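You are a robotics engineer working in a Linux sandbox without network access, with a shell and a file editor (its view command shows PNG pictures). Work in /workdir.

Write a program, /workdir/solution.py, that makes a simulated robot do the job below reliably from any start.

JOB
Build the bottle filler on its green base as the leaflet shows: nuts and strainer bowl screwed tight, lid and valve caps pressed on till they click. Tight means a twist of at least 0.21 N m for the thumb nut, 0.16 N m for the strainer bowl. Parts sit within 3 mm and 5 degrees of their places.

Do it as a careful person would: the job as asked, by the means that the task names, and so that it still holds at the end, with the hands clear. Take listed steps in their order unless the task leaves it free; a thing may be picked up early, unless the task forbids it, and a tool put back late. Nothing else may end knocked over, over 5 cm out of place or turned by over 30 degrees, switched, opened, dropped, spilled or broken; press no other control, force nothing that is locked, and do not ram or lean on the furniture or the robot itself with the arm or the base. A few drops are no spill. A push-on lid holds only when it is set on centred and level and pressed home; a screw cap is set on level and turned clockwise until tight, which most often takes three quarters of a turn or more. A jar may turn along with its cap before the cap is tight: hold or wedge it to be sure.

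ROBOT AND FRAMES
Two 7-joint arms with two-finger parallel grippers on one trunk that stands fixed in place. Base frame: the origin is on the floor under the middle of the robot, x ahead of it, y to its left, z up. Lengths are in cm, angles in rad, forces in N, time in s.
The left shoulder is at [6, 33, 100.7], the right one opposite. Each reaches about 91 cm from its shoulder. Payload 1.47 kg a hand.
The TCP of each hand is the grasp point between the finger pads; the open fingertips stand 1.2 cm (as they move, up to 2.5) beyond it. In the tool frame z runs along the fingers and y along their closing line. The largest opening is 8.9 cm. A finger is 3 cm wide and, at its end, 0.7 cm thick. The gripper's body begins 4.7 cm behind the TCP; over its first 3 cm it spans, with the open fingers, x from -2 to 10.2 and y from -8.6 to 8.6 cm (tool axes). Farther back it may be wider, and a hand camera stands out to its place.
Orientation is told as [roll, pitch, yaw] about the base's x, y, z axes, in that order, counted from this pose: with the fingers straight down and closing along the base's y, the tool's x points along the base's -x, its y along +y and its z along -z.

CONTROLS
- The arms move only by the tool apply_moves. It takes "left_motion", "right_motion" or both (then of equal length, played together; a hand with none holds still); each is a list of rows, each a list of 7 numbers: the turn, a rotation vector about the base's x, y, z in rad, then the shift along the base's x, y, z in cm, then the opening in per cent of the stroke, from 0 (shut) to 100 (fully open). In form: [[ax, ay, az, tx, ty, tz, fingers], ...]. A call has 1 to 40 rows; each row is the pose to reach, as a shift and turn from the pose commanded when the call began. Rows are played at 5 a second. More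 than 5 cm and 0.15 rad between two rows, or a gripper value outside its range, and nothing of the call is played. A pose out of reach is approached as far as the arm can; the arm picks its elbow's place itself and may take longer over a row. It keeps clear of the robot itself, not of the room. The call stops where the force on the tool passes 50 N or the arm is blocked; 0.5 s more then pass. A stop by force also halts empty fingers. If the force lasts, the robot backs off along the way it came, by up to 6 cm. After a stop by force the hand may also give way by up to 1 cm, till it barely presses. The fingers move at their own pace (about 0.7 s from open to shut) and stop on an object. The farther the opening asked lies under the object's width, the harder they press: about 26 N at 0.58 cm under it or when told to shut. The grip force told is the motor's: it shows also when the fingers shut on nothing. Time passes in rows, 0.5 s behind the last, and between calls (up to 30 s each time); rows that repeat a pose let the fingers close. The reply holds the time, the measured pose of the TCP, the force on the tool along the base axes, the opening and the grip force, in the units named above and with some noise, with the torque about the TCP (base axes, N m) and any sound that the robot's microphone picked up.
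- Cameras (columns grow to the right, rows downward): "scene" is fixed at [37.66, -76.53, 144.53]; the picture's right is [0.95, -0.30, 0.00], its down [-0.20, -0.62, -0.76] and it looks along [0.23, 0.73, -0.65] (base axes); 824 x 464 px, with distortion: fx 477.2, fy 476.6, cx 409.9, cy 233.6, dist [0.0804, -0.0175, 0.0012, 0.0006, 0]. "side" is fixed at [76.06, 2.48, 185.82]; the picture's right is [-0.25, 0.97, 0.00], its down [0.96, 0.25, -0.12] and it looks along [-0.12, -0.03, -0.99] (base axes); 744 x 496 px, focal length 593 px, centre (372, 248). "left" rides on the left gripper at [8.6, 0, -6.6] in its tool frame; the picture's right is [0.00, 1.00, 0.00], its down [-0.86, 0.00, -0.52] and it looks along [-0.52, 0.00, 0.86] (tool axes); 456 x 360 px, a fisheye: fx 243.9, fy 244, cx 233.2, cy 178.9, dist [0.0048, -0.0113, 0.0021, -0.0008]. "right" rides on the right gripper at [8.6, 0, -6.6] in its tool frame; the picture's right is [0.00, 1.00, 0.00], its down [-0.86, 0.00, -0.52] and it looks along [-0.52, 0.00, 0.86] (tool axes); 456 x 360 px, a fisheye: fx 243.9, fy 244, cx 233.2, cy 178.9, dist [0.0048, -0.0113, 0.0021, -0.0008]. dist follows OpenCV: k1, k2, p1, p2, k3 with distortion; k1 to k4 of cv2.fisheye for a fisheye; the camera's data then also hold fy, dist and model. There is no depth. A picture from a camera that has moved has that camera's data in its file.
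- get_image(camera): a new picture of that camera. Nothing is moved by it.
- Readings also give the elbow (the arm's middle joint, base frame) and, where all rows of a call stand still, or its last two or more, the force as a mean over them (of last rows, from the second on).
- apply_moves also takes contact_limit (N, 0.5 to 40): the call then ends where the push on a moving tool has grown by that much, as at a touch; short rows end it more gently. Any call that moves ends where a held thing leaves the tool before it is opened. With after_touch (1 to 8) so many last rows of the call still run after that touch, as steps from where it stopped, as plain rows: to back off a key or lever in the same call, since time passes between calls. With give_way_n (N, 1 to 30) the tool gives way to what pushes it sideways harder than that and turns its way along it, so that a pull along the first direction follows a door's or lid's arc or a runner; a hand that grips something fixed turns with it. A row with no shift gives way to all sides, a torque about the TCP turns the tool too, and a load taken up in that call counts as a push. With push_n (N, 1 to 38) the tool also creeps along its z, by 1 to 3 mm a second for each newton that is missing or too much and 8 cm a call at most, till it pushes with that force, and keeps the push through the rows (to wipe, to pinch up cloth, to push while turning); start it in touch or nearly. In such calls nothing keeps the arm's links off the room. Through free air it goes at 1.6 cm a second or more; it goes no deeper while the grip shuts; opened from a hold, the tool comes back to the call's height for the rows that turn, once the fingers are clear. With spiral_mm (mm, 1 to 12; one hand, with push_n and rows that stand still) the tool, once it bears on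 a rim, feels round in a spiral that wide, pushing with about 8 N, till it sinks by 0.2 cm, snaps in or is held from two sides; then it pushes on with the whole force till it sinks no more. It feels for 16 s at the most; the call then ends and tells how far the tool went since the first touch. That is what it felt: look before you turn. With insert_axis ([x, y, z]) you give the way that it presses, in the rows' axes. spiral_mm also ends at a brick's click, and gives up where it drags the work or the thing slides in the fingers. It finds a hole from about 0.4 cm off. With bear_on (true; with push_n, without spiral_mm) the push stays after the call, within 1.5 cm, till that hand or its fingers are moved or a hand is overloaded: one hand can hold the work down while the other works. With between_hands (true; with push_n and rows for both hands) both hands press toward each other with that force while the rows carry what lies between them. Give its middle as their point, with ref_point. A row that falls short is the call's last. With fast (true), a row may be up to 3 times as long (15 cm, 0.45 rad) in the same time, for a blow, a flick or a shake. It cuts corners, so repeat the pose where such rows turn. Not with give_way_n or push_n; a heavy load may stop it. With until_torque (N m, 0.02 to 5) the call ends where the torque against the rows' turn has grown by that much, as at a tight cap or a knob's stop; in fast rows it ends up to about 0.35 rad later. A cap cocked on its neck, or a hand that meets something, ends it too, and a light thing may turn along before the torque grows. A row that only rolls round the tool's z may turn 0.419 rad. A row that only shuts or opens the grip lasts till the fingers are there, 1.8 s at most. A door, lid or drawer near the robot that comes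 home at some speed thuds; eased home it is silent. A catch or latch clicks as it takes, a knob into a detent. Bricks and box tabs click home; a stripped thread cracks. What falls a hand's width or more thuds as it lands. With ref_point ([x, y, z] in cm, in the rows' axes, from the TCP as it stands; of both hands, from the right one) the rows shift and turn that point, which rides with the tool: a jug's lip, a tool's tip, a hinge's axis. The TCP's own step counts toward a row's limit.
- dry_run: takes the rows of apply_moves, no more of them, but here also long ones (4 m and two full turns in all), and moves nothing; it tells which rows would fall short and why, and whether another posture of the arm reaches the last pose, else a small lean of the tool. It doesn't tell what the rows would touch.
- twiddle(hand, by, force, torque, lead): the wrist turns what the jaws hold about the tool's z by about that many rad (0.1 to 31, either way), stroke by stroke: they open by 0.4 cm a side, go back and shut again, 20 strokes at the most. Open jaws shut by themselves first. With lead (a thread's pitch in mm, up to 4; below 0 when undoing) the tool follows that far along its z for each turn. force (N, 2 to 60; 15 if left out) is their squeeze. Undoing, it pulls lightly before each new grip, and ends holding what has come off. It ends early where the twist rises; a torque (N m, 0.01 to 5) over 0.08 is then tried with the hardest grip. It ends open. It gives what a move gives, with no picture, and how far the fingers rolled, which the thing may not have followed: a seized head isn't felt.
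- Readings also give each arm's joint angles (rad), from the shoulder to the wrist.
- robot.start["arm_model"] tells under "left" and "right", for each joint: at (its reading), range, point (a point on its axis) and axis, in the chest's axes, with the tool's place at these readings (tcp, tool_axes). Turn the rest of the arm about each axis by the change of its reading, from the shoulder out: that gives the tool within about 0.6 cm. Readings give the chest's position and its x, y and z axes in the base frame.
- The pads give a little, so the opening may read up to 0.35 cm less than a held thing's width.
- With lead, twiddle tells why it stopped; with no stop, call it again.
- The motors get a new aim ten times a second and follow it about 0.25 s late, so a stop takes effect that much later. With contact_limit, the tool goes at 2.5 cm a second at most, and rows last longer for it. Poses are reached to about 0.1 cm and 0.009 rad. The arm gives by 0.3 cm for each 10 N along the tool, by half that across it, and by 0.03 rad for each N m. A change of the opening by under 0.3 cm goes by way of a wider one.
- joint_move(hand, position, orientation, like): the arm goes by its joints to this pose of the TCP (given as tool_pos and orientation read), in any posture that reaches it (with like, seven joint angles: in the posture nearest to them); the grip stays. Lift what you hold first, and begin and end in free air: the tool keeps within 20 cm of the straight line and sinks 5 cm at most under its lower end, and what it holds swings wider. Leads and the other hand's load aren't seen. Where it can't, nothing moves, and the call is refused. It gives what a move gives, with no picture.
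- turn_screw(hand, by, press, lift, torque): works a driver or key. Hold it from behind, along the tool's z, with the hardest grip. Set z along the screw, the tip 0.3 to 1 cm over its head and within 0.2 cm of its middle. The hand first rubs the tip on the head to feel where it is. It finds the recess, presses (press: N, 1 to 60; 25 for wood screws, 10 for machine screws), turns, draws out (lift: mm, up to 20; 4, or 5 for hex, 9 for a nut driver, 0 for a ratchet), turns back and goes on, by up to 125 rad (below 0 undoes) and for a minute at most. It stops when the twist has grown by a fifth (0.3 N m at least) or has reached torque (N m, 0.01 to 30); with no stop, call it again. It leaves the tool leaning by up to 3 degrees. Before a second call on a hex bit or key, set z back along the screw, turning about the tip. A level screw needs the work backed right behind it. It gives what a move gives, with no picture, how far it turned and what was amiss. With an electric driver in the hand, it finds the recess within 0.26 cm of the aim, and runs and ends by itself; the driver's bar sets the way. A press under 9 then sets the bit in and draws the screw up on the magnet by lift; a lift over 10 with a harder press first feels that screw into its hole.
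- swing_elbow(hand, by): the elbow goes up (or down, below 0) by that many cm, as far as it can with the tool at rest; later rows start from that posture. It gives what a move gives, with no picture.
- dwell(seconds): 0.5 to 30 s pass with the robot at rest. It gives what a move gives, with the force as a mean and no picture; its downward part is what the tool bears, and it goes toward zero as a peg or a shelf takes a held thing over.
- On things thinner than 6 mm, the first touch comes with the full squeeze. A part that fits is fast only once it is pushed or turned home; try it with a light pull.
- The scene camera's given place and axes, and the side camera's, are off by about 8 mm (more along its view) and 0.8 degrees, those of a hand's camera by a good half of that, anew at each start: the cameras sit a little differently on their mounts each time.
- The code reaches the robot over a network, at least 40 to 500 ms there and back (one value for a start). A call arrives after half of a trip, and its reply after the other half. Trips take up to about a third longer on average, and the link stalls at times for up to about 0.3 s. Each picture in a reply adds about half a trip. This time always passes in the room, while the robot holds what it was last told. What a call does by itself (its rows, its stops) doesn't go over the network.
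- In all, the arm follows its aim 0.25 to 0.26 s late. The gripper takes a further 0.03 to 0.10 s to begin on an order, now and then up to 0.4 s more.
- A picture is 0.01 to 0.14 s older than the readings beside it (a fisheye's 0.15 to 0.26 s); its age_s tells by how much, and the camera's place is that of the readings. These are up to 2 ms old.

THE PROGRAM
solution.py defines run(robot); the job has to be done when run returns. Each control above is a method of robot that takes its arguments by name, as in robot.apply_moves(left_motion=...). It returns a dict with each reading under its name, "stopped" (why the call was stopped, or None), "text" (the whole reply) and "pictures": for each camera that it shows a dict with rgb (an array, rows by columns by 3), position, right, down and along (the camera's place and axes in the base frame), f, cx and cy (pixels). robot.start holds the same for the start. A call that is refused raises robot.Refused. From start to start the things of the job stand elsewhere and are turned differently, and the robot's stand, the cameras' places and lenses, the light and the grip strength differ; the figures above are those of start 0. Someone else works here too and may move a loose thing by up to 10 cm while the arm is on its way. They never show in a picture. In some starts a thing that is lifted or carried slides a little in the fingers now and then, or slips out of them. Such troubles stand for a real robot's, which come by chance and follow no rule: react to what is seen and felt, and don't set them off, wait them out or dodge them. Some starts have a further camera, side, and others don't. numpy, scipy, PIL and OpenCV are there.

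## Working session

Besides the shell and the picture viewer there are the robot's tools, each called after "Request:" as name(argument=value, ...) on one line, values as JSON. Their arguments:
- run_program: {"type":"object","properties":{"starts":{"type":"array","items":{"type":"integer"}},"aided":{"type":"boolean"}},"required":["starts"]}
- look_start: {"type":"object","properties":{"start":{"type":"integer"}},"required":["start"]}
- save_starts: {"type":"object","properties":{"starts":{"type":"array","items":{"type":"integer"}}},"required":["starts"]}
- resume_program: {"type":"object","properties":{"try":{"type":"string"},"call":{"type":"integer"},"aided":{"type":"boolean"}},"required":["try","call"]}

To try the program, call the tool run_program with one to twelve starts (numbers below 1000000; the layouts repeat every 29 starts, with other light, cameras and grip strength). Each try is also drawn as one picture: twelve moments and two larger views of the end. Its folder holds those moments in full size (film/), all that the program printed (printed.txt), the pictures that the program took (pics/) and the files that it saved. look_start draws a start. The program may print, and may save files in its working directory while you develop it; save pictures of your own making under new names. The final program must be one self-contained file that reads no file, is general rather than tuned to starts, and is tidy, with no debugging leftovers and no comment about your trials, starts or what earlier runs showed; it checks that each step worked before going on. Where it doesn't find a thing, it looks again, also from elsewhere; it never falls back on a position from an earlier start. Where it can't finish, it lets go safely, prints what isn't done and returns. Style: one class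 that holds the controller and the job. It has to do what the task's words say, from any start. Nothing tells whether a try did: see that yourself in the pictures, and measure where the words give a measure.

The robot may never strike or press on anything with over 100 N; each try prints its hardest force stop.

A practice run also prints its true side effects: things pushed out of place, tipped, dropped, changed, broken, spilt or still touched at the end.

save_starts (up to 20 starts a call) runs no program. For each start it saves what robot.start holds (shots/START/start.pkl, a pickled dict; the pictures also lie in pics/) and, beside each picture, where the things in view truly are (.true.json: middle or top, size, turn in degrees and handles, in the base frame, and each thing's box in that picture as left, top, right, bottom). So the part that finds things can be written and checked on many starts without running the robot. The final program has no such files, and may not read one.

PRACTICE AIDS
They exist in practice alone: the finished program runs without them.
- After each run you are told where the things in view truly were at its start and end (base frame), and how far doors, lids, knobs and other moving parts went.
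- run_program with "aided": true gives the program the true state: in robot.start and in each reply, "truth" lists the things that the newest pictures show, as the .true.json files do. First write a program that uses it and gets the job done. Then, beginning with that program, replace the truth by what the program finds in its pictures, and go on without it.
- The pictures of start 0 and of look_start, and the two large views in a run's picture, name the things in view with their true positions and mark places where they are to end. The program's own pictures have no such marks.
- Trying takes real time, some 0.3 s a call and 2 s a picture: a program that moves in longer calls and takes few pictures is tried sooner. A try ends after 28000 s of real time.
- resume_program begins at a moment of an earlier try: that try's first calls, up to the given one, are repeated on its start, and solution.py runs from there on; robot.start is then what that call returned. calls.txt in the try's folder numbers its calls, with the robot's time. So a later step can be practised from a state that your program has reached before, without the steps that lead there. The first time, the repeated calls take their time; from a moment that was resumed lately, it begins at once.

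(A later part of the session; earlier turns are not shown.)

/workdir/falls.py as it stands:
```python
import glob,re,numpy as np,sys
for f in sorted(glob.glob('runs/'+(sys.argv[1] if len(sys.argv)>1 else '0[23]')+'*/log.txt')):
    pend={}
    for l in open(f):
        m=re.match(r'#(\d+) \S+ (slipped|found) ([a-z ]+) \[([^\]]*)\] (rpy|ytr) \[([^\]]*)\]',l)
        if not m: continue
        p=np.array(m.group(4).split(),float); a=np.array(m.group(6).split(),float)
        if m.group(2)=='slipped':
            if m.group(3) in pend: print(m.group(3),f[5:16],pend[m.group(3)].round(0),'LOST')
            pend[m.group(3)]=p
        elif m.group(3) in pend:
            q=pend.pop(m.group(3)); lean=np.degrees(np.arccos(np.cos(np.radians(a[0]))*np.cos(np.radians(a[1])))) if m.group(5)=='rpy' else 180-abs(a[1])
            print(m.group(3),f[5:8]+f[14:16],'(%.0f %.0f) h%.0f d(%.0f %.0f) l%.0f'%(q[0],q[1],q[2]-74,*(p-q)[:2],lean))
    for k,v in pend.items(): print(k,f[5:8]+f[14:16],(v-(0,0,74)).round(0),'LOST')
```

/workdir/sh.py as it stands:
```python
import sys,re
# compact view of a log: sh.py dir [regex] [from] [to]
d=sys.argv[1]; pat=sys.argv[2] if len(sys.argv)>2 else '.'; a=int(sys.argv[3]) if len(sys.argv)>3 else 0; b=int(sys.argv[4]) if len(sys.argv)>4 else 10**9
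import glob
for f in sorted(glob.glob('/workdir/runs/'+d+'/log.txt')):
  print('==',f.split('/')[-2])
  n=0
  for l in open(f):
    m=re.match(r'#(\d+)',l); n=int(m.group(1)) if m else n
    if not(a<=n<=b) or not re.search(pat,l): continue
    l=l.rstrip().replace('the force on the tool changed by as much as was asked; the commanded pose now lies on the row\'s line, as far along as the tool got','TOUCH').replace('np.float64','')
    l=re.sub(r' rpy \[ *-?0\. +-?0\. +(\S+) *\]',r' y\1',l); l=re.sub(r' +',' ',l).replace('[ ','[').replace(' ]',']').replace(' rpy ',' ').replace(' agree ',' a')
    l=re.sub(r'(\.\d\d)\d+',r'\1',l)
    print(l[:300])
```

Request:
run_program(starts=[84,85,86,87,88,89,90,91,92,93,94,95], aided=true)

```text
start 84: the program ran to its end; ended at 1749 s after 864 calls; force stops 0; side effects: none; picture: runs/037_start84/film.png
truly, at the start (base frame, cm): drip pan middle [55.9, 30.0, 74.9], turned -89.0 degrees; bottle nest middle [65.0, 31.3, 75.4], turned -91.0 degrees; sample bottle middle [76.2, 36.0, 78.1], turned -112.0 degrees; sample bottle middle [77.2, 28.8, 78.1], turned -85.0 degrees; sample bottle middle [78.0, 23.3, 78.1], turned -57.0 degrees; filler column middle [73.0, -22.5, 83.1], turned -90.0 degrees; filler column middle [73.0, -27.7, 83.1], turned -90.0 degrees; manifold middle [57.9, -2.7, 75.9], turned -82.0 degrees; filling spout middle [73.0, -32.7, 79.3], turned -90.0 degrees; filling spout middle [73.0, -37.5, 79.3], turned -90.0 degrees; filling spout middle [73.0, -42.3, 79.3], turned -90.0 degrees; strainer middle [56.1, -29.5, 75.9], turned -85.0 degrees; thumb nut middle [81.6, 14.5, 74.8], turned -126.0 degrees; thumb nut middle [84.7, -2.8, 74.8], turned -81.0 degrees; valve cap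 middle [67.1, -24.3, 75.0], turned -69.0 degrees; valve cap middle [63.0, -30.5, 75.0], turned -80.0 degrees
truly, at the end (base frame, cm): drip pan middle [69.5, -2.5, 75.9], turned -90.0 degrees; bottle nest middle [69.6, -2.6, 76.8], turned -91.0 degrees; sample bottle middle [69.5, -8.1, 79.9], turned -143.0 degrees; sample bottle middle [69.7, -2.6, 79.9], turned -87.0 degrees; sample bottle middle [69.7, 2.8, 79.9], turned -107.0 degrees; filler column middle [69.5, -12.5, 83.5], turned -92.0 degrees; filler column middle [69.5, 14.5, 83.5], turned 178.0 degrees; manifold middle [69.6, 1.0, 89.9], turned -90.0 degrees; filling spout middle [59.6, 22.8, 75.0], turned -166.0 degrees; filling spout middle [73.0, -37.5, 79.3], turned -90.0 degrees; filling spout middle [73.0, -42.3, 79.3], turned -90.0 degrees; strainer middle [69.5, 8.8, 94.4], turned -117.0 degrees; thumb nut middle [69.5, -12.5, 91.4], turned -120.0 degrees; thumb nut middle [69.5, 14.5, 91.4], turned -132.0 degrees; valve cap middle [67.1, -24.3, 75.0], turned -69.0 degrees; valve cap middle [63.0, -30.5, 75.0], turned -80.0 degrees
The thumb nut slipped out of the fingers.
The manifold slipped out of the fingers.
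The spout slipped out of the fingers.
Not done (can't fit the spout): spout, spout, spout, valve cap, valve cap, valve cap, last look
cpu 94.34976186 sim 1749.3 calls 864

start 85: the program ran to its end; ended at 454 s after 295 calls; force stops 0; side effects: none; picture: runs/037_start85/film.png
truly, at the start (base frame, cm): drip pan middle [55.8, 29.0, 74.9], turned -86.0 degrees; bottle nest middle [67.4, 35.5, 75.4], turned -94.0 degrees; sample bottle middle [79.9, 37.5, 78.1], turned -107.0 degrees; sample bottle middle [78.3, 25.1, 78.1], turned -104.0 degrees; sample bottle middle [72.9, 24.1, 78.1], turned -95.0 degrees; filler column middle [73.0, -22.5, 83.1], turned -90.0 degrees; filler column middle [73.0, -27.7, 83.1], turned -90.0 degrees; manifold middle [57.4, -0.8, 75.9], turned -77.0 degrees; filling spout middle [73.0, -32.7, 79.3], turned -90.0 degrees; filling spout middle [73.0, -37.5, 79.3], turned -90.0 degrees; filling spout middle [73.0, -42.3, 79.3], turned -90.0 degrees; strainer middle [56.3, -31.5, 75.9], turned -113.0 degrees; thumb nut middle [78.3, 17.4, 74.8], turned -73.0 degrees; thumb nut middle [82.6, -1.6, 74.8], turned -66.0 degrees; valve cap middle [66.5, -25.1, 75.0], turned -69.0 degrees; valve cap middle [62.4, -31.0, 75.0], turned -89.0 degrees
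truly, at the end (base frame, cm): drip pan middle [69.5, -2.5, 75.9], turned -90.0 degrees; bottle nest middle [69.6, -2.5, 76.8], turned -90.0 degrees; sample bottle middle [69.5, -8.0, 79.9], turned -139.0 degrees; sample bottle middle [69.6, -2.5, 79.9], turned 177.0 degrees; sample bottle middle [69.7, 3.0, 79.9], turned -125.0 degrees; filler column middle [73.0, -22.5, 83.1], turned -90.0 degrees; filler column middle [73.0, -27.7, 83.1], turned -90.0 degrees; manifold middle [57.4, -0.8, 75.9], turned -77.0 degrees; filling spout middle [73.0, -32.7, 79.3], turned -90.0 degrees; filling spout middle [73.0, -37.5, 79.3], turned -90.0 degrees; filling spout middle [73.0, -42.3, 79.3], turned -90.0 degrees; strainer middle [56.3, -31.5, 75.9], turned -113.0 degrees; thumb nut middle [65.6, 25.0, 74.8], turned -73.0 degrees; thumb nut middle [92.1, -2.9, 74.8], turned -70.0 degrees; valve cap middle [66.5, -25.1, 75.0], turned -69.0 degrees; valve cap middle [62.4, -31.0, 75.0], turned -89.0 degrees
The bottle slipped out of the fingers.
The bottle slipped out of the fingers.
Not done (can't get hold of the thumb nut): fetching the nuts, column, column, manifold, thumb nut, thumb nut, strainer bowl, strainer, lid, spout, spout, spout, valve cap, valve cap, valve cap, last look
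cpu 53.697582504 sim 454.0 calls 295

start 86: the program ran to its end; ended at 1761 s after 821 calls; force stops 0; side effects: none; picture: runs/037_start86/film.png
truly, at the start (base frame, cm): drip pan middle [57.0, 31.0, 74.9], turned -101.0 degrees; bottle nest middle [66.8, 31.0, 75.4], turned -88.0 degrees; sample bottle middle [75.2, 39.4, 78.1], turned -60.0 degrees; sample bottle middle [81.8, 23.6, 78.1], turned -81.0 degrees; sample bottle middle [74.2, 23.9, 78.1], turned -114.0 degrees; filler column middle [73.0, -22.5, 83.1], turned -90.0 degrees; filler column middle [73.0, -27.7, 83.1], turned -90.0 degrees; manifold middle [57.0, -0.5, 75.9], turned -87.0 degrees; filling spout middle [73.0, -32.7, 79.3], turned -90.0 degrees; filling spout middle [73.0, -37.5, 79.3], turned -90.0 degrees; filling spout middle [73.0, -42.3, 79.3], turned -90.0 degrees; strainer middle [54.5, -33.0, 75.9], turned -98.0 degrees; thumb nut middle [79.2, 11.0, 74.8], turned -53.0 degrees; thumb nut middle [81.3, -1.5, 74.8], turned -72.0 degrees; valve cap middle [65.4, -18.6, 75.0], turned -106.0 degrees; valve cap middle [64.2, -24.9, 75.0], turned -68.0 degrees
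truly, at the end (base frame, cm): drip pan middle [69.5, -2.5, 75.9], turned -90.0 degrees; bottle nest middle [69.5, -2.5, 76.8], turned -90.0 degrees; sample bottle middle [69.5, -8.0, 79.9], turned -94.0 degrees; sample bottle middle [69.6, 3.0, 79.9], turned -141.0 degrees; sample bottle middle [69.5, -2.5, 79.9], turned -155.0 degrees; filler column middle [69.5, -12.5, 83.5], turned -92.0 degrees; filler column middle [69.5, 14.5, 83.5], turned 178.0 degrees; manifold middle [69.6, 1.0, 89.9], turned -90.0 degrees; filling spout middle [69.6, 3.0, 88.9], turned -91.0 degrees; filling spout middle [69.6, -2.5, 88.9], turned 98.0 degrees; filling spout middle [69.6, -8.0, 88.9], turned -96.0 degrees; strainer middle [69.6, 8.8, 94.4], turned -117.0 degrees; thumb nut middle [69.5, -12.5, 91.4], turned -76.0 degrees; thumb nut middle [69.5, 14.5, 91.4], turned 75.0 degrees; valve cap middle [69.6, -8.0, 93.0], turned -125.0 degrees; valve cap middle [69.6, 3.0, 93.0], turned -67.0 degrees
The thumb nut slipped out of the fingers.
The spout slipped out of the fingers.
The spout slipped out of the fingers.
Done: the bottle filler is built.
cpu 85.717299223 sim 1761.2 calls 821

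start 87: the program ran to its end; ended at 1497 s after 704 calls; force stops 0; side effects: none; picture: runs/037_start87/film.png
truly, at the start (base frame, cm): drip pan middle [57.9, 32.0, 74.9], turned -90.0 degrees; bottle nest middle [65.6, 28.0, 75.4], turned -89.0 degrees; sample bottle middle [75.2, 40.5, 78.1], turned -56.0 degrees; sample bottle middle [72.9, 30.6, 78.1], turned -89.0 degrees; sample bottle middle [74.5, 22.8, 78.1], turned -90.0 degrees; filler column middle [73.0, -22.5, 83.1], turned -90.0 degrees; filler column middle [73.0, -27.7, 83.1], turned -90.0 degrees; manifold middle [56.5, 1.2, 75.9], turned -87.0 degrees; filling spout middle [73.0, -32.7, 79.3], turned -90.0 degrees; filling spout middle [73.0, -37.5, 79.3], turned -90.0 degrees; filling spout middle [73.0, -42.3, 79.3], turned -90.0 degrees; strainer middle [56.3, -32.5, 75.9], turned -75.0 degrees; thumb nut middle [80.9, -1.6, 74.8], turned -95.0 degrees; thumb nut middle [78.2, 5.4, 74.8], turned -98.0 degrees; valve cap middle [62.7, -26.0, 75.0], turned -90.0 degrees; valve cap middle [64.4, -33.4, 75.0], turned -93.0 degrees
truly, at the end (base frame, cm): drip pan middle [69.6, -2.5, 75.9], turned -90.0 degrees; bottle nest middle [69.7, -2.5, 76.8], turned 90.0 degrees; sample bottle middle [69.6, -8.1, 79.9], turned -86.0 degrees; sample bottle middle [69.7, 3.1, 79.9], turned -112.0 degrees; sample bottle middle [69.8, -2.8, 80.0], turned -146.0 degrees; filler column middle [69.5, -12.5, 83.5], turned -92.0 degrees; filler column middle [69.5, 14.5, 83.5], turned 179.0 degrees; manifold middle [69.6, 1.0, 89.9], turned -90.0 degrees; filling spout middle [67.3, 1.1, 79.1], turned -106.0 degrees; filling spout middle [73.0, -37.5, 79.3], turned -90.0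 degrees; filling spout middle [73.0, -42.3, 79.3], turned -90.0 degrees; strainer middle [69.5, 8.9, 94.4], turned -94.0 degrees; thumb nut middle [69.5, 14.5, 91.4], turned -147.0 degrees; thumb nut middle [69.5, -12.5, 91.4], turned -134.0 degrees; valve cap middle [62.7, -26.0, 75.0], turned -90.0 degrees; valve cap middle [64.4, -33.4, 75.0], turned -93.0 degrees
The thumb nut slipped out of the fingers.
The strainer bowl slipped out of the fingers.
The lid slipped out of the fingers.
The spout slipped out of the fingers.
Not done (can't get hold of the spout): spout, spout, spout, valve cap, valve cap, valve cap, last look
cpu 94.773834408 sim 1496.7 calls 704

start 88: the program ran to its end; ended at 1667 s after 754 calls; force stops 0; side effects: none; picture: runs/037_start88/film.png
truly, at the start (base frame, cm): drip pan middle [57.6, 27.4, 74.9], turned -96.0 degrees; bottle nest middle [67.9, 27.6, 75.4], turned -91.0 degrees; sample bottle middle [75.7, 40.2, 78.1], turned -110.0 degrees; sample bottle middle [75.0, 32.0, 78.1], turned -121.0 degrees; sample bottle middle [78.4, 24.5, 78.1], turned -97.0 degrees; filler column middle [73.0, -22.5, 83.1], turned -90.0 degrees; filler column middle [73.0, -27.7, 83.1], turned -90.0 degrees; manifold middle [55.8, 2.2, 75.9], turned -85.0 degrees; filling spout middle [73.0, -32.7, 79.3], turned -90.0 degrees; filling spout middle [73.0, -37.5, 79.3], turned -90.0 degrees; filling spout middle [73.0, -42.3, 79.3], turned -90.0 degrees; strainer middle [57.1, -30.2, 75.9], turned -82.0 degrees; thumb nut middle [79.9, 10.6, 74.8], turned -108.0 degrees; thumb nut middle [79.1, -0.4, 74.8], turned -112.0 degrees; valve cap middle [66.1, -24.8, 75.0], turned -103.0 degrees; valve cap middle [64.9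, -32.0, 75.0], turned -84.0 degrees
truly, at the end (base frame, cm): drip pan middle [69.6, -2.5, 75.9], turned -90.0 degrees; bottle nest middle [69.6, -2.5, 76.8], turned -90.0 degrees; sample bottle middle [69.6, -2.6, 79.9], turned -151.0 degrees; sample bottle middle [69.7, 3.0, 79.9], turned -152.0 degrees; sample bottle middle [69.5, -8.1, 79.9], turned -118.0 degrees; filler column middle [69.5, -12.5, 83.5], turned -91.0 degrees; filler column middle [69.5, 14.5, 83.5], turned 179.0 degrees; manifold middle [69.6, 1.0, 89.9], turned -90.0 degrees; filling spout middle [69.6, 3.0, 88.9], turned -89.0 degrees; filling spout middle [69.5, -2.5, 88.9], turned -101.0 degrees; filling spout middle [69.5, -8.0, 88.9], turned -92.0 degrees; strainer middle [69.5, 8.8, 94.4], turned -11.0 degrees; thumb nut middle [69.5, -12.5, 91.4], turned -104.0 degrees; thumb nut middle [69.5, 14.5, 91.4], turned -153.0 degrees; valve cap middle [69.5, -8.0, 93.0], turned -35.0 degrees; valve cap middle [69.5, -2.5, 93.0], turned 133.0 degrees
The strainer slipped out of the fingers.
The valve cap slipped out of the fingers.
Done: the bottle filler is built.
cpu 96.377455835 sim 1667.2 calls 754

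start 89: the program ran to its end; ended at 1525 s after 678 calls; force stops 0; side effects: none; picture: runs/037_start89/film.png
truly, at the start (base frame, cm): drip pan middle [56.9, 32.2, 74.9], turned -87.0 degrees; bottle nest middle [65.4, 31.6, 75.4], turned -97.0 degrees; sample bottle middle [73.2, 42.8, 78.1], turned -93.0 degrees; sample bottle middle [77.9, 30.3, 78.1], turned -61.0 degrees; sample bottle middle [75.1, 22.9, 78.1], turned -91.0 degrees; filler column middle [73.0, -22.5, 83.1], turned -90.0 degrees; filler column middle [73.0, -27.7, 83.1], turned -90.0 degrees; manifold middle [55.4, 4.0, 75.9], turned -93.0 degrees; filling spout middle [73.0, -32.7, 79.3], turned -90.0 degrees; filling spout middle [73.0, -37.5, 79.3], turned -90.0 degrees; filling spout middle [73.0, -42.3, 79.3], turned -90.0 degrees; strainer middle [58.9, -31.4, 75.9], turned -113.0 degrees; thumb nut middle [82.4, 15.1, 74.8], turned -122.0 degrees; thumb nut middle [83.1, -1.6, 74.8], turned -77.0 degrees; valve cap middle [63.8, -20.4, 75.0], turned -82.0 degrees; valve cap middle [67.0, -28.8, 75.0], turned -83.0 degrees
truly, at the end (base frame, cm): drip pan middle [69.5, -2.5, 75.9], turned -90.0 degrees; bottle nest middle [69.5, -2.5, 76.8], turned -90.0 degrees; sample bottle middle [69.4, -8.1, 79.9], turned -123.0 degrees; sample bottle middle [69.5, 3.0, 79.9], turned -111.0 degrees; sample bottle middle [69.5, -2.5, 79.9], turned -92.0 degrees; filler column middle [69.5, -12.5, 83.5], turned -91.0 degrees; filler column middle [69.5, 14.5, 83.5], turned 179.0 degrees; manifold middle [69.5, 1.1, 89.9], turned -90.0 degrees; filling spout middle [69.5, 3.0, 88.9], turned -91.0 degrees; filling spout middle [69.6, -2.4, 88.9], turned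 -100.0 degrees; filling spout middle [69.5, -8.0, 88.9], turned -40.0 degrees; strainer middle [69.5, 8.8, 94.4], turned -132.0 degrees; thumb nut middle [69.5, -12.5, 91.4], turned -166.0 degrees; thumb nut middle [69.5, 14.5, 91.4], turned -155.0 degrees; valve cap middle [69.5, -8.0, 93.0], turned -92.0 degrees; valve cap middle [69.6, -2.4, 93.0], turned -22.0 degrees
Done: the bottle filler is built.
cpu 70.684603937 sim 1525.2 calls 678

start 90: the program ran to its end; ended at 1535 s after 750 calls; force stops 0; side effects: none; picture: runs/037_start90/film.png
truly, at the start (base frame, cm): drip pan middle [56.6, 33.3, 74.9], turned -90.0 degrees; bottle nest middle [66.1, 31.0, 75.4], turned -88.0 degrees; sample bottle middle [71.2, 42.9, 78.1], turned -98.0 degrees; sample bottle middle [76.7, 31.8, 78.1], turned -59.0 degrees; sample bottle middle [73.3, 21.6, 78.1], turned -77.0 degrees; filler column middle [73.0, -22.5, 83.1], turned -90.0 degrees; filler column middle [73.0, -27.7, 83.1], turned -90.0 degrees; manifold middle [56.0, -1.2, 75.9], turned -85.0 degrees; filling spout middle [73.0, -32.7, 79.3], turned -90.0 degrees; filling spout middle [73.0, -37.5, 79.3], turned -90.0 degrees; filling spout middle [73.0, -42.3, 79.3], turned -90.0 degrees; strainer middle [59.4, -31.7, 75.9], turned -78.0 degrees; thumb nut middle [78.5, 13.5, 74.8], turned -107.0 degrees; thumb nut middle [85.0, 1.0, 74.8], turned -61.0 degrees; valve cap middle [66.1, -23.1, 75.0], turned -70.0 degrees; valve cap middle [78.7, -17.6, 75.0], turned -129.0 degrees
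truly, at the end (base frame, cm): drip pan middle [69.5, -2.6, 75.9], turned -90.0 degrees; bottle nest middle [69.6, -2.6, 76.8], turned 90.0 degrees; sample bottle middle [69.5, -8.2, 79.9], turned -124.0 degrees; sample bottle middle [69.5, 2.9, 79.9], turned -169.0 degrees; sample bottle middle [69.6, -2.6, 79.9], turned -122.0 degrees; filler column middle [69.5, -12.5, 83.5], turned -91.0 degrees; filler column middle [69.5, 14.5, 83.5], turned 178.0 degrees; manifold middle [69.5, 1.1, 89.9], turned -90.0 degrees; filling spout middle [69.6, 3.0, 88.9], turned -90.0 degrees; filling spout middle [69.5, -2.5, 88.9], turned -102.0 degrees; filling spout middle [69.6, -8.0, 88.9], turned -52.0 degrees; strainer middle [69.5, 8.9, 94.4], turned -96.0 degrees; thumb nut middle [69.5, -12.5, 91.4], turned -122.0 degrees; thumb nut middle [69.5, 14.5, 91.4], turned -132.0 degrees; valve cap middle [69.5, -2.5, 93.0], turned -41.0 degrees; valve cap middle [69.6, 3.0, 93.0], turned -99.0 degrees
The bottle nest slipped out of the fingers.
The bottle nest slipped out of the fingers.
The bottle slipped out of the fingers.
Done: the bottle filler is built.
cpu 101.995242712 sim 1535.5 calls 750

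start 91: the program ran to its end; ended at 1865 s after 767 calls; force stops 0; side effects: none; picture: runs/037_start91/film.png
truly, at the start (base frame, cm): drip pan middle [56.6, 33.3, 74.9], turned -95.0 degrees; bottle nest middle [65.6, 33.0, 75.4], turned -85.0 degrees; sample bottle middle [73.4, 37.7, 78.1], turned -123.0 degrees; sample bottle middle [78.8, 23.7, 78.1], turned -103.0 degrees; sample bottle middle [73.6, 22.9, 78.1], turned -96.0 degrees; filler column middle [73.0, -22.5, 83.1], turned -90.0 degrees; filler column middle [73.0, -27.7, 83.1], turned -90.0 degrees; manifold middle [57.7, -2.7, 75.9], turned -85.0 degrees; filling spout middle [73.0, -32.7, 79.3], turned -90.0 degrees; filling spout middle [73.0, -37.5, 79.3], turned -90.0 degrees; filling spout middle [73.0, -42.3, 79.3], turned -90.0 degrees; strainer middle [55.8, -33.0, 75.9], turned -91.0 degrees; thumb nut middle [79.7, 15.0, 74.8], turned -89.0 degrees; thumb nut middle [79.1, -9.7, 74.8], turned -122.0 degrees; valve cap middle [65.4, -25.2, 75.0], turned -100.0 degrees; valve cap middle [65.8, -32.1, 75.0], turned -73.0 degrees
truly, at the end (base frame, cm): drip pan middle [69.6, -2.5, 75.9], turned -90.0 degrees; bottle nest middle [69.7, -2.5, 76.8], turned -90.0 degrees; sample bottle middle [69.7, -8.1, 79.9], turned -152.0 degrees; sample bottle middle [69.6, 3.0, 79.9], turned -153.0 degrees; sample bottle middle [69.7, -2.6, 79.9], turned -146.0 degrees; filler column middle [69.5, -12.5, 83.5], turned -91.0 degrees; filler column middle [69.5, 14.5, 83.5], turned 179.0 degrees; manifold middle [69.6, 1.0, 89.9], turned -90.0 degrees; filling spout middle [69.6, 3.0, 88.9], turned 117.0 degrees; filling spout middle [69.6, -2.5, 88.9], turned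 -100.0 degrees; filling spout middle [69.6, -8.1, 88.9], turned -57.0 degrees; strainer middle [69.5, 8.7, 94.4], turned -113.0 degrees; thumb nut middle [69.5, -12.5, 91.4], turned -107.0 degrees; thumb nut middle [69.5, 14.5, 91.4], turned -107.0 degrees; valve cap middle [69.6, 3.0, 93.0], turned -60.0 degrees; valve cap middle [69.6, -8.1, 93.0], turned -2.0 degrees
The spout slipped out of the fingers.
The spout slipped out of the fingers.
Done: the bottle filler is built.
cpu 78.635567141 sim 1865.2 calls 767

start 92: the program ran to its end; ended at 1460 s after 677 calls; force stops 0; side effects: none; picture: runs/037_start92/film.png
truly, at the start (base frame, cm): drip pan middle [58.2, 31.4, 74.9], turned -89.0 degrees; bottle nest middle [66.4, 33.3, 75.4], turned -91.0 degrees; sample bottle middle [72.6, 36.7, 78.1], turned -93.0 degrees; sample bottle middle [72.8, 29.4, 78.1], turned -109.0 degrees; sample bottle middle [74.0, 21.2, 78.1], turned -106.0 degrees; filler column middle [73.0, -22.5, 83.1], turned -90.0 degrees; filler column middle [73.0, -27.7, 83.1], turned -90.0 degrees; manifold middle [56.0, 2.6, 75.9], turned -81.0 degrees; filling spout middle [73.0, -32.7, 79.3], turned -90.0 degrees; filling spout middle [73.0, -37.5, 79.3], turned -90.0 degrees; filling spout middle [73.0, -42.3, 79.3], turned -90.0 degrees; strainer middle [56.7, -28.6, 75.9], turned -95.0 degrees; thumb nut middle [85.2, 6.9, 74.8], turned -88.0 degrees; thumb nut middle [78.8, -3.5, 74.8], turned -59.0 degrees; valve cap middle [66.7, -23.6, 75.0], turned -119.0 degrees; valve cap middle [64.6, -31.2, 75.0], turned -73.0 degrees
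truly, at the end (base frame, cm): drip pan middle [69.5, -2.4, 75.9], turned -90.0 degrees; bottle nest middle [69.5, -2.5, 76.8], turned 90.0 degrees; sample bottle middle [69.3, -7.9, 79.9], turned -113.0 degrees; sample bottle middle [69.4, -2.5, 79.9], turned -149.0 degrees; sample bottle middle [69.5, 3.0, 79.9], turned -106.0 degrees; filler column middle [69.5, -12.5, 83.5], turned -92.0 degrees; filler column middle [69.5, 14.5, 83.5], turned 179.0 degrees; manifold middle [69.5, 1.0, 89.9], turned -90.0 degrees; filling spout middle [69.4, 3.0, 88.9], turned -89.0 degrees; filling spout middle [69.5, -2.5, 88.9], turned -100.0 degrees; filling spout middle [69.5, -8.0, 88.9], turned -39.0 degrees; strainer middle [69.4, 8.9, 94.4], turned -124.0 degrees; thumb nut middle [69.5, -12.5, 91.4], turned -62.0 degrees; thumb nut middle [69.5, 14.5, 91.4], turned -112.0 degrees; valve cap middle [69.5, -2.5, 93.0], turned -69.0 degrees; valve cap middle [69.5, 3.0, 93.0], turned -33.0 degrees
The thumb nut slipped out of the fingers.
Done: the bottle filler is built.
cpu 66.698255291 sim 1459.5 calls 677

start 93: the program ran to its end; ended at 545 s after 308 calls; force stops 0; side effects: none; picture: runs/037_start93/film.png
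truly, at the start (base frame, cm): drip pan middle [56.4, 28.6, 74.9], turned -89.0 degrees; bottle nest middle [66.1, 31.0, 75.4], turned -82.0 degrees; sample bottle middle [78.5, 38.2, 78.1], turned -90.0 degrees; sample bottle middle [80.0, 29.3, 78.1], turned -87.0 degrees; sample bottle middle [75.4, 26.9, 78.1], turned -93.0 degrees; filler column middle [73.0, -22.5, 83.1], turned -90.0 degrees; filler column middle [73.0, -27.7, 83.1], turned -90.0 degrees; manifold middle [59.2, -0.9, 75.9], turned -86.0 degrees; filling spout middle [73.0, -32.7, 79.3], turned -90.0 degrees; filling spout middle [73.0, -37.5, 79.3], turned -90.0 degrees; filling spout middle [73.0, -42.3, 79.3], turned -90.0 degrees; strainer middle [56.7, -33.1, 75.9], turned -84.0 degrees; thumb nut middle [79.7, 17.5, 74.8], turned -68.0 degrees; thumb nut middle [78.5, 2.3, 74.8], turned -84.0 degrees; valve cap middle [66.0, -23.7, 75.0], turned -103.0 degrees; valve cap middle [66.5, -32.9, 75.0], turned -96.0 degrees
truly, at the end (base frame, cm): drip pan middle [69.5, -2.5, 75.9], turned -90.0 degrees; bottle nest middle [69.5, -2.5, 76.8], turned -89.0 degrees; sample bottle middle [69.6, -8.1, 79.9], turned -78.0 degrees; sample bottle middle [69.5, 3.0, 79.9], turned -157.0 degrees; sample bottle middle [69.5, -2.5, 79.9], turned -162.0 degrees; filler column middle [73.0, -22.5, 83.1], turned -90.0 degrees; filler column middle [73.0, -27.7, 83.1], turned -90.0 degrees; manifold middle [59.2, -0.9, 75.9], turned -86.0 degrees; filling spout middle [73.0, -32.7, 79.3], turned -90.0 degrees; filling spout middle [73.0, -37.5, 79.3], turned -90.0 degrees; filling spout middle [73.0, -42.3, 79.3], turned -90.0 degrees; strainer middle [56.7, -33.1, 75.9], turned -84.0 degrees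; thumb nut middle [65.6, 25.0, 74.8], turned -68.0 degrees; thumb nut middle [85.2, 13.8, 74.8], turned -108.0 degrees; valve cap middle [66.0, -23.7, 75.0], turned -103.0 degrees; valve cap middle [66.5, -32.9, 75.0], turned -96.0 degrees
The bottle slipped out of the fingers.
The thumb nut slipped out of the fingers.
Not done (can't get hold of the thumb nut): fetching the nuts, column, column, manifold, thumb nut, thumb nut, strainer bowl, strainer, lid, spout, spout, spout, valve cap, valve cap, valve cap, last look
cpu 53.986464444 sim 545.3 calls 308

start 94: the program ran to its end; ended at 1697 s after 825 calls; force stops 0; side effects: none; picture: runs/037_start94/film.png
truly, at the start (base frame, cm): drip pan middle [55.2, 32.0, 74.9], turned -90.0 degrees; bottle nest middle [67.5, 28.2, 75.4], turned -87.0 degrees; sample bottle middle [80.1, 36.4, 78.1], turned -128.0 degrees; sample bottle middle [79.4, 24.7, 78.1], turned -76.0 degrees; sample bottle middle [73.9, 28.8, 78.1], turned -95.0 degrees; filler column middle [73.0, -22.5, 83.1], turned -90.0 degrees; filler column middle [73.0, -27.7, 83.1], turned -90.0 degrees; manifold middle [58.5, 2.8, 75.9], turned -87.0 degrees; filling spout middle [73.0, -32.7, 79.3], turned -90.0 degrees; filling spout middle [73.0, -37.5, 79.3], turned -90.0 degrees; filling spout middle [73.0, -42.3, 79.3], turned -90.0 degrees; strainer middle [56.6, -25.6, 75.9], turned -90.0 degrees; thumb nut middle [81.4, 15.2, 74.8], turned -72.0 degrees; thumb nut middle [83.5, -3.3, 74.8], turned -85.0 degrees; valve cap middle [67.9, -19.5, 75.0], turned -90.0 degrees; valve cap middle [65.4, -27.5, 75.0], turned -114.0 degrees
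truly, at the end (base frame, cm): drip pan middle [69.5, -2.5, 75.9], turned -90.0 degrees; bottle nest middle [69.5, -2.5, 76.8], turned 90.0 degrees; sample bottle middle [69.5, 3.0, 79.9], turned 1.0 degrees; sample bottle middle [69.5, -7.9, 79.9], turned -95.0 degrees; sample bottle middle [69.6, -2.4, 79.9], turned -135.0 degrees; filler column middle [69.5, -12.5, 83.5], turned -91.0 degrees; filler column middle [69.5, 14.5, 83.5], turned 179.0 degrees; manifold middle [69.5, 1.1, 89.9], turned -90.0 degrees; filling spout middle [69.5, 3.1, 88.9], turned -89.0 degrees; filling spout middle [69.5, -2.4, 88.9], turned -94.0 degrees; filling spout middle [69.5, -7.9, 88.9], turned -73.0 degrees; strainer middle [69.5, 8.9, 94.4], turned -119.0 degrees; thumb nut middle [69.5, -12.5, 91.4], turned -72.0 degrees; thumb nut middle [69.5, 14.5, 91.4], turned 149.0 degrees; valve cap middle [69.5, -7.9, 93.0], turned -120.0 degrees; valve cap middle [69.5, 3.1, 93.0], turned -74.0 degrees
The bottle slipped out of the fingers.
The thumb nut slipped out of the fingers.
Done: the bottle filler is built.
cpu 82.187848104 sim 1696.5 calls 825

start 95: the program ran to its end; ended at 1641 s after 677 calls; force stops 0; side effects: none; picture: runs/037_start95/film.png
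truly, at the start (base frame, cm): drip pan middle [56.1, 31.4, 74.9], turned -97.0 degrees; bottle nest middle [65.5, 31.5, 75.4], turned -89.0 degrees; sample bottle middle [77.3, 38.4, 78.1], turned -103.0 degrees; sample bottle middle [71.8, 34.2, 78.1], turned -67.0 degrees; sample bottle middle [72.8, 25.2, 78.1], turned -113.0 degrees; filler column middle [73.0, -22.5, 83.1], turned -90.0 degrees; filler column middle [73.0, -27.7, 83.1], turned -90.0 degrees; manifold middle [58.6, 2.3, 75.9], turned -90.0 degrees; filling spout middle [73.0, -32.7, 79.3], turned -90.0 degrees; filling spout middle [73.0, -37.5, 79.3], turned -90.0 degrees; filling spout middle [73.0, -42.3, 79.3], turned -90.0 degrees; strainer middle [57.3, -32.9, 75.9], turned -68.0 degrees; thumb nut middle [82.8, 9.2, 74.8], turned -115.0 degrees; thumb nut middle [78.0, 1.0, 74.8], turned -72.0 degrees; valve cap middle [64.0, -19.8, 75.0], turned -106.0 degrees; valve cap middle [65.4, -28.7, 75.0], turned -116.0 degrees
truly, at the end (base frame, cm): drip pan middle [69.5, -2.5, 75.9], turned -90.0 degrees; bottle nest middle [69.5, -2.5, 76.8], turned 90.0 degrees; sample bottle middle [69.6, -2.5, 79.9], turned -143.0 degrees; sample bottle middle [69.6, -8.0, 79.9], turned -97.0 degrees; sample bottle middle [69.6, 3.0, 79.9], turned -143.0 degrees; filler column middle [69.5, -12.5, 83.5], turned -92.0 degrees; filler column middle [69.5, 14.5, 83.5], turned 178.0 degrees; manifold middle [69.6, 1.0, 89.9], turned -90.0 degrees; filling spout middle [69.5, 3.0, 88.9], turned -89.0 degrees; filling spout middle [69.6, -2.5, 88.9], turned -100.0 degrees; filling spout middle [69.5, -8.0, 88.9], turned -40.0 degrees; strainer middle [69.6, 8.8, 94.4], turned -89.0 degrees; thumb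 nut middle [69.5, -12.5, 91.4], turned -164.0 degrees; thumb nut middle [69.5, 14.5, 91.4], turned -109.0 degrees; valve cap middle [69.5, -8.0, 93.0], turned -115.0 degrees; valve cap middle [69.6, -2.5, 93.0], turned -85.0 degrees
Done: the bottle filler is built.
cpu 63.092245278 sim 1641.0 calls 677
```

```bash
cd /workdir; python3 sh.py '037_start84' 'slipped|found|plan|gripped|anyhow|Trace|pick|placed|stopped' 560 870 | cut -c1-210 | tail -60
```

```text
#594 1378s found spout [64.99 3.03 74.42] [0. 81.5 -177.8] {T[-0.04 -0.07 -0.06] y2 t81}
#594 1378s plan left spout [64.99 3.03 74.42] [0. 81.5 -177.8] {T[-0.04 -0.07 -0.06] y2 t81} [58.52 2.78 77.92] ytr [182.2 24.5 0.] [59.5 24.85 77.92] ytr [90. 24.5 -0.] 11.71
#597 1386s pick left spout [65.08 3.02 74.42] [0. 81.5 -177.8] {T[-0.13 -0.06 -0.06] y2 t81}
#602 1392s gripped 2.62 17.00 spout [65.08 3.02 74.42] [0. 81.5 -177.8] {T[-0.13 -0.06 -0.06] y2 t81} [[65.08 2.95 74.39] [0.6 80.4 -177.2] a0.81 n 53]
#615 > stopped in row 5 (left hand): TOUCH
#620 1414s placed spout [59.49 18.37 74.42] [0. 81.5 90.] {T[0.11 0.08 -0.06] y268 t81} [[59.62 18.35 74.42] [0. 81.5 89.5] a0.76 n 76] [[59.57 18.36 74.38] [1.9 81.1 90.9] a0.78 n 76] [59.5 18.37 74.42] [0. 81
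#620 1414s plan left spout [59.62 18.35 74.42] [0. 81.5 89.5] {T[-0.06 0.1 -0.06] y268 t81} [59.68 24.38 77.8] ytr [89.5 11.5 -0.] [59.5 29.41 77.8] ytr [90. 11.5 0.] 11.16
#627 1428s pick left spout [59.48 18.37 74.42] [0. 81.5 88.2] {T[-0.02 0.08 -0.06] y268 t81}
#632 1434s gripped 2.59 20.50 spout [59.48 18.37 74.42] [0. 81.5 88.2] {T[-0.02 0.08 -0.06] y268 t81} [[59.56 18.36 74.24] [0.6 79.6 89.1] a0.85 n 48]
#639 > stopped in row 5 (left hand): TOUCH
#644 1449s placed spout [59.47 23.36 74.42] [0. 81.5 90.] {T[0.83 -0.02 -0.06] y-86 t81} [[59.36 23.28 74.42] [-0. 81.5 90.] a0.25 n 75] [[59.31 23.29 74.35] [0.4 81.3 90.2] a0.28 n 75] [59.5 23.37 74.42] [0. 8
#662 1482s anyhow spout 5 [[59.66 23.36 74.42] [-0. 81.5 81.3] a0.94 n 310] 7.12
#662 1482s found spout [59.66 23.36 74.42] [-0. 81.5 81.3] {T[-0.01 0.03 -0.06] y-86 t81}
#662 1482s plan left spout [59.66 23.36 74.42] [-0. 81.5 81.3] {T[-0.01 0.03 -0.06] y-86 t81} [60.58 29.33 77.8] ytr [261.3 -11.5 0.] [59.5 24.41 77.8] ytr [270. -11.5 0.] 10.60
#667 1493s pick left spout [59.66 23.39 74.42] [0. 81.5 81.1] {T[-0.02 0.01 -0.06] y-86 t81}
#672 1501s gripped 2.56 20.80 spout [59.66 23.39 74.42] [0. 81.5 81.1] {T[-0.12 0.01 -0.06] y-86 t81} [[59.55 23.44 74.35] [0.7 81.1 81.5] a0.89 n 62]
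#682 > stopped in row 7 (left hand): TOUCH
#687 1518s placed spout [59.53 18.34 74.42] [0. 81.5 90.] {T[0.07 -0.09 -0.06] y-76 t81} [[59.61 18.35 74.42] [0. 81.5 90.2] a0.83 n 82] [[59.63 18.33 74.37] [-0.8 81.3 89.6] a0.85 n 82] [59.5 18.37 74.42] [0. 
#687 1518s plan left spout [59.61 18.35 74.42] [0. 81.5 90.2] {T[0.01 -0.11 -0.06] y-76 t81} [59.58 24.96 76.93] ytr [90.2 1.5 0.] [59.5 29.99 76.93] ytr [90. 1.5 0.] 10.76
#693 1530s pick left spout [59.69 18.15 74.42] [-0. 81.5 91.] {T[-0.02 0.09 -0.06] y-76 t81}
#698 1537s gripped 2.57 20.70 spout [59.69 18.15 74.42] [-0. 81.5 91.] {T[0.08 0.09 -0.06] y-77 t81} [[59.79 18.13 74.25] [0. 79.8 91.] a0.95 n 41]
#705 > stopped in row 6 (left hand): TOUCH
#710 1552s placed spout [59.54 23.34 74.42] [0. 81.5 90.] {T[-0.04 0.1 -0.06] y-78 t81} [[59.52 23.3 74.42] [0. 81.5 89.9] a0.88 n 74] [[59.51 23.4 74.2] [0.2 80.3 90.1] a0.89 n 74] [59.5 23.37 74.42] [0. 81.5 
#710 1552s plan left spout [59.52 23.3 74.42] [0. 81.5 89.9] {T[-0.03 0.15 -0.06] y-78 t81} [59.53 29.34 77.66] ytr [269.9 -1.5 0.] [59.5 24.42 77.66] ytr [270. -1.5 0.] 11.51
#714 1561s pick left spout [59.41 23.46 74.42] [-0. 81.5 88.7] {T[-0.01 -0.01 -0.06] y-78 t81}
#719 1567s gripped 2.57 17.30 spout [59.41 23.46 74.42] [-0. 81.5 88.7] {T[-0.01 -0.01 -0.06] y-79 t81} [[59.4 23.44 74.36] [0.8 81.2 89.2] a0.82 n 57]
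#729 > stopped in row 7 (left hand): TOUCH
#734 1584s placed spout [59.5 18.32 74.42] [0. 81.5 90.] {T[-0. -0.08 -0.06] y-77 t81} [[59.5 18.3 74.42] [0. 81.5 90.1] a0.82 n 82] [[59.5 18.18 74.38] [0.3 82.8 90.3] a0.85 n 82] [59.5 18.37 74.42] [0. 81.5 9
#734 1584s plan left spout [59.5 18.3 74.42] [0. 81.5 90.1] {T[0. -0.05 -0.06] y-77 t81} [59.49 24.34 77.8] ytr [270.1 -11.5 0.] [59.5 29.41 77.8] ytr [270. -11.5 0.] 11.62
#737 1587s pick left spout [59.54 18.31 74.42] [0. 81.5 90.5] {T[-0.01 -0.06 -0.06] y-77 t81}
#742 1593s gripped 2.56 17.10 spout [59.54 18.31 74.42] [0. 81.5 90.5] {T[-0.01 -0.06 -0.06] y-77 t81} [[59.61 18.33 74.4] [-0. 81.3 90.5] a0.88 n 60]
#752 > stopped in row 7 (left hand): TOUCH
#757 1610s placed spout [59.51 23.35 74.42] [0. 81.5 90.] {T[-0.01 -0.11 -0.06] y-78 t81} [[59.54 23.34 74.42] [-0. 81.5 90.] a0.85 n 82] [[59.54 23.32 74.35] [-0.1 81.2 89.9] a0.87 n 82] [59.5 23.37 74.42] [0.
#757 1610s plan left spout [59.54 23.34 74.42] [-0. 81.5 90.] {T[-0.04 -0.09 -0.06] y-78 t81} [59.54 29.38 77.66] ytr [270. -1.5 0.] [59.5 24.42 77.66] ytr [270. -1.5 0.] 11.73
#760 1614s pick left spout [59.46 23.33 74.42] [0. 81.5 89.4] {T[-0. -0.08 -0.06] y-78 t81}
#765 1620s gripped 2.58 16.50 spout [59.46 23.33 74.42] [0. 81.5 89.4] {T[-0. -0.18 -0.06] y-78 t81} [[59.49 23.46 74.34] [0.6 79.8 90.2] a0.82 n 57]
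#772 > stopped in row 5 (left hand): TOUCH
#777 1636s placed spout [59.46 18.39 74.42] [0. 81.5 90.] {T[-0.06 -0.15 -0.06] y-77 t81} [[59.42 18.31 74.42] [-0. 81.5 89.9] a0.87 n 82] [[59.41 18.26 74.29] [0.3 81. 90.1] a0.87 n 82] [59.5 18.37 74.42] [0. 
#777 1636s plan left spout [59.42 18.31 74.42] [-0. 81.5 89.9] {T[-0.03 -0.06 -0.06] y-77 t81} [59.43 24.35 77.66] ytr [269.9 -1.5 0.] [59.5 29.42 77.66] ytr [270. -1.5 0.] 11.60
#780 1639s pick left spout [59.35 18.3 74.42] [-0. 81.5 89.4] {T[0. -0.05 -0.06] y-77 t81}
#785 1645s gripped 2.59 17.00 spout [59.35 18.3 74.42] [-0. 81.5 89.4] {T[0.1 -0.05 -0.06] y-78 t81} [[59.42 18.36 74.32] [-0.3 80.6 89.1] a0.77 n 57]
#795 > stopped in row 6 (left hand): TOUCH
#800 1662s placed spout [59.51 23.41 74.42] [0. 81.5 90.] {T[-0.01 -0.06 -0.06] y-77 t81} [[59.54 23.42 74.42] [-0. 81.5 89.9] a0.84 n 82] [[59.53 23.37 74.29] [0.2 81.1 90.1] a0.85 n 82] [59.5 23.37 74.42] [0.
#800 1662s plan left spout [59.54 23.42 74.42] [-0. 81.5 89.9] {T[-0.04 -0.07 -0.06] y-77 t81} [59.55 29.89 77.92] ytr [269.9 -24.5 0.] [59.5 34.85 77.92] ytr [270. -24.5 0.] 12.00
#803 1666s pick left spout [59.59 23.43 74.42] [0. 81.5 90.4] {T[-0.06 -0.09 -0.06] y-77 t81}
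#808 1672s gripped 2.57 17.00 spout [59.59 23.43 74.42] [0. 81.5 90.4] {T[0.04 -0.09 -0.06] y-77 t81} [[59.69 23.39 74.32] [1.3 80.9 92.] a0.90 n 68]
#815 > stopped in row 5 (left hand): TOUCH
#820 1687s placed spout [59.52 28.37 74.42] [0. 81.5 90.] {T[-0.02 -0.12 -0.06] y-78 t81} [[59.54 28.29 74.42] [-0. 81.5 89.9] a0.73 n 84] [[59.52 28.16 74.31] [0.6 81.6 90.4] a0.75 n 84] [59.5 28.37 74.42] [0.
#820 1687s plan left spout [59.54 28.29 74.42] [-0. 81.5 89.9] {T[-0.04 -0.04 -0.06] y-78 t81} [59.54 34.9 76.93] ytr [269.9 -1.5 0.] [59.5 29.99 76.93] ytr [270. -1.5 0.] 11.07
#823 1691s pick left spout [59.48 28.32 74.42] [-0. 81.5 89.6] {T[-0.01 -0.07 -0.06] y-78 t81}
#828 1698s gripped 2.50 20.90 spout [59.48 28.32 74.42] [-0. 81.5 89.6] {T[-0.01 -0.07 -0.06] y-78 t81} [[59.53 28.5 74.35] [1. 80.2 90.5] a0.89 n 56]
#835 > stopped in row 6 (left hand): TOUCH
#840 1713s placed spout [59.55 23.37 74.42] [0. 81.5 90.] {T[0.05 -0.02 -0.06] y-78 t81} [[59.66 23.33 74.42] [-0. 81.5 89.9] a0.89 n 82] [[59.65 23.27 74.36] [0.5 81.7 90.2] a0.88 n 82] [59.5 23.37 74.42] [0. 
#840 1713s plan left spout [59.66 23.33 74.42] [-0. 81.5 89.9] {T[-0.07 0.01 -0.06] y-78 t81} [59.67 30.07 77.09] ytr [89.9 11.5 -0.] [59.5 25.11 77.09] ytr [90. 11.5 0.] 11.69
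#844 1722s pick left spout [59.59 23.19 74.42] [-0. 81.5 89.4] {T[-0.03 0.16 -0.06] y-78 t81}
#849 1728s gripped 2.58 17.60 spout [59.59 23.19 74.42] [-0. 81.5 89.4] {T[-0.23 0.06 -0.06] y-78 t81} [[59.3 23.12 74.35] [0.6 80. 89.7] a0.87 n 47]
#856 > stopped in row 4 (left hand): TOUCH
#861 1744s placed spout [59.5 18.41 74.42] [0. 81.5 90.] {T[0.1 0.13 -0.06] y-76 t81} [[59.57 18.42 74.42] [0. 81.5 90.2] a0.84 n 75] [[59.59 18.46 74.29] [-0.7 80.5 89.6] a0.86 n 76] [59.5 18.37 74.42] [0. 81.
#861 1744s Trace ~~~~^^
 self.install(sort, new_seat(self.toward_plan(self.built_at(holder, y).pose @ frame((0, offset, z)), y),
```

```bash
cd /workdir; for s in 85 93; do python3 sh.py "037_start$s" 'slipped|found|plan|anyhow|missed' 230 870 | cut -c1-210 | tail -8; done;  python3 sh.py "037_start87" 'slipped|found|plan|anyhow|missed|held|stopped' 640 870 | cut -c1-210 | tail -14; python3 falls.py 037 | sort
```

```text
== 037_start85
#241 365s plan left thumb nut [78.29 17.39 73.99] y0. {T[0.01 0.01 -0.04] y17 t0} [78.13 17.42 77.88] ytr [170. 10. 0.] [65.34 25.03 77.88] ytr [170. 10. 0.] 10.32
#264 393s plan left thumb nut [82.63 -1.59 73.99] y0. {T[-0.03 -0.01 -0.04] y24 t0} [82.05 -1.11 77.17] ytr [140. 35. 0.] [62.12 33.16 77.17] ytr [120. 35. 0.] 18.43
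#267 398s missed thumb nut [82.63 -1.59 73.99] y0. {T[9.47 -1.31 -0.04] y20 t0} 0.00
#284 423s anyhow thumb nut 24 [[92.06 -2.95 73.99] y0. a0.93 n 358] 8.34
#293 440s anyhow thumb nut 45 [[92.06 -2.96 73.99] y0. a0.93 n 254] 6.10
#293 440s found thumb nut [92.06 -2.96 73.99] y0. {T[0.04 0.06 -0.04] y20 t0}
== 037_start93
#252 429s plan left thumb nut [78.43 2.26 74.03] y0. {T[0.07 0.04 -0.08] y6 t0} [78.16 2.48 78.06] ytr [140. 20. 0.] [62.24 32.72 78.06] ytr [140. 20. 0.] 12.91
The thumb nut slipped out of the fingers.
#264 449s slipped thumb nut [69.29 26.42 80.7] [-0.1 0.1 0.2] {T[-3.69 -1.42 -6.75] y22 t0}
#284 483s anyhow thumb nut 29 [[85.17 13.82 75.73] ytr [71.5 0. 0.] a0.94 n 455] 10.77
#305 531s anyhow thumb nut 30 [[85.17 13.79 75.73] ytr [47. -0. -0.] a0.91 n 458] 10.56
#305 531s found thumb nut [85.17 13.79 75.73] ytr [47. -0. -0.] {T[0.03 0.01 -0.08] y-18 t180}
== 037_start87
#661 1430s anyhow spout 10 [[71.63 0.1 74.6] [0.9 25.8 174.7] a0.72 n 198] 0.58
#680 1460s anyhow spout 9 [[63.59 2.65 77.84] [-0.2 75.9 -22.7] a0.93 n 188] 3.95
#699 1486s anyhow spout 7 [[63.5 2.76 78.12] [0.5 77.8 -22.6] a0.88 n 196] 3.79
#699 1486s found spout [63.5 2.76 78.12] [0.5 77.8 -22.6] {T[-0.06 -0.01 0.07] y-16 t79}
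 whim = 0.0 if not plan and self.rearrange(loose[0], seat, whim) else min(whim + 0.5, 2.0)
bottle 03785 (79 25) h3 d(-0 0) l0
bottle 03785 (80 38) h3 d(0 0) l0
bottle 03790 (69 3) h7 d(-6 -0) l34
bottle 03793 (67 38) h5 d(11 -1) l0
bottle 03794 (63 9) h5 d(-1 12) l90
bottle nest 03790 (62 -2) h1 d(-0 1) l3
bottle nest 03790 (64 -2) h8 d(-2 2) l0
lid 03787 (59 1) h5 d(-0 -13) l0
manifold 03784 (62 3) h19 d(-5 0) l0
spout 03784 (67 3) h19 d(-2 0) l82
spout 03786 (61 -23) h10 d(-2 -15) l82
spout 03786 (73 -42) h7 d(-0 0) l0
spout 03787 (67 3) h19 d(-4 -0) l78
spout 03791 (61 3) h10 d(2 -9) l82
spout 03791 (73 -42) h7 d(-0 -0) l0
strainer 03788 (61 9) h7 d(-4 -0) l0
strainer bowl 03787 (65 9) h21 d(-3 -0) l0
thumb nut 03784 (82 18) h3 d(-0 -2) l0
thumb nut 03786 (63 36) h4 d(2 -0) l180
thumb nut 03787 (81 -2) h1 d(-0 -1) l0
thumb nut 03792 (79 -3) h1 d(0 -0) l0
thumb nut 03793 (69 26) h7 d(16 -13) l180
thumb nut 03794 (70 30) h4 d(-1 0) l180
valve cap 03788 (62 -3) h22 d(8 -19) l59
```

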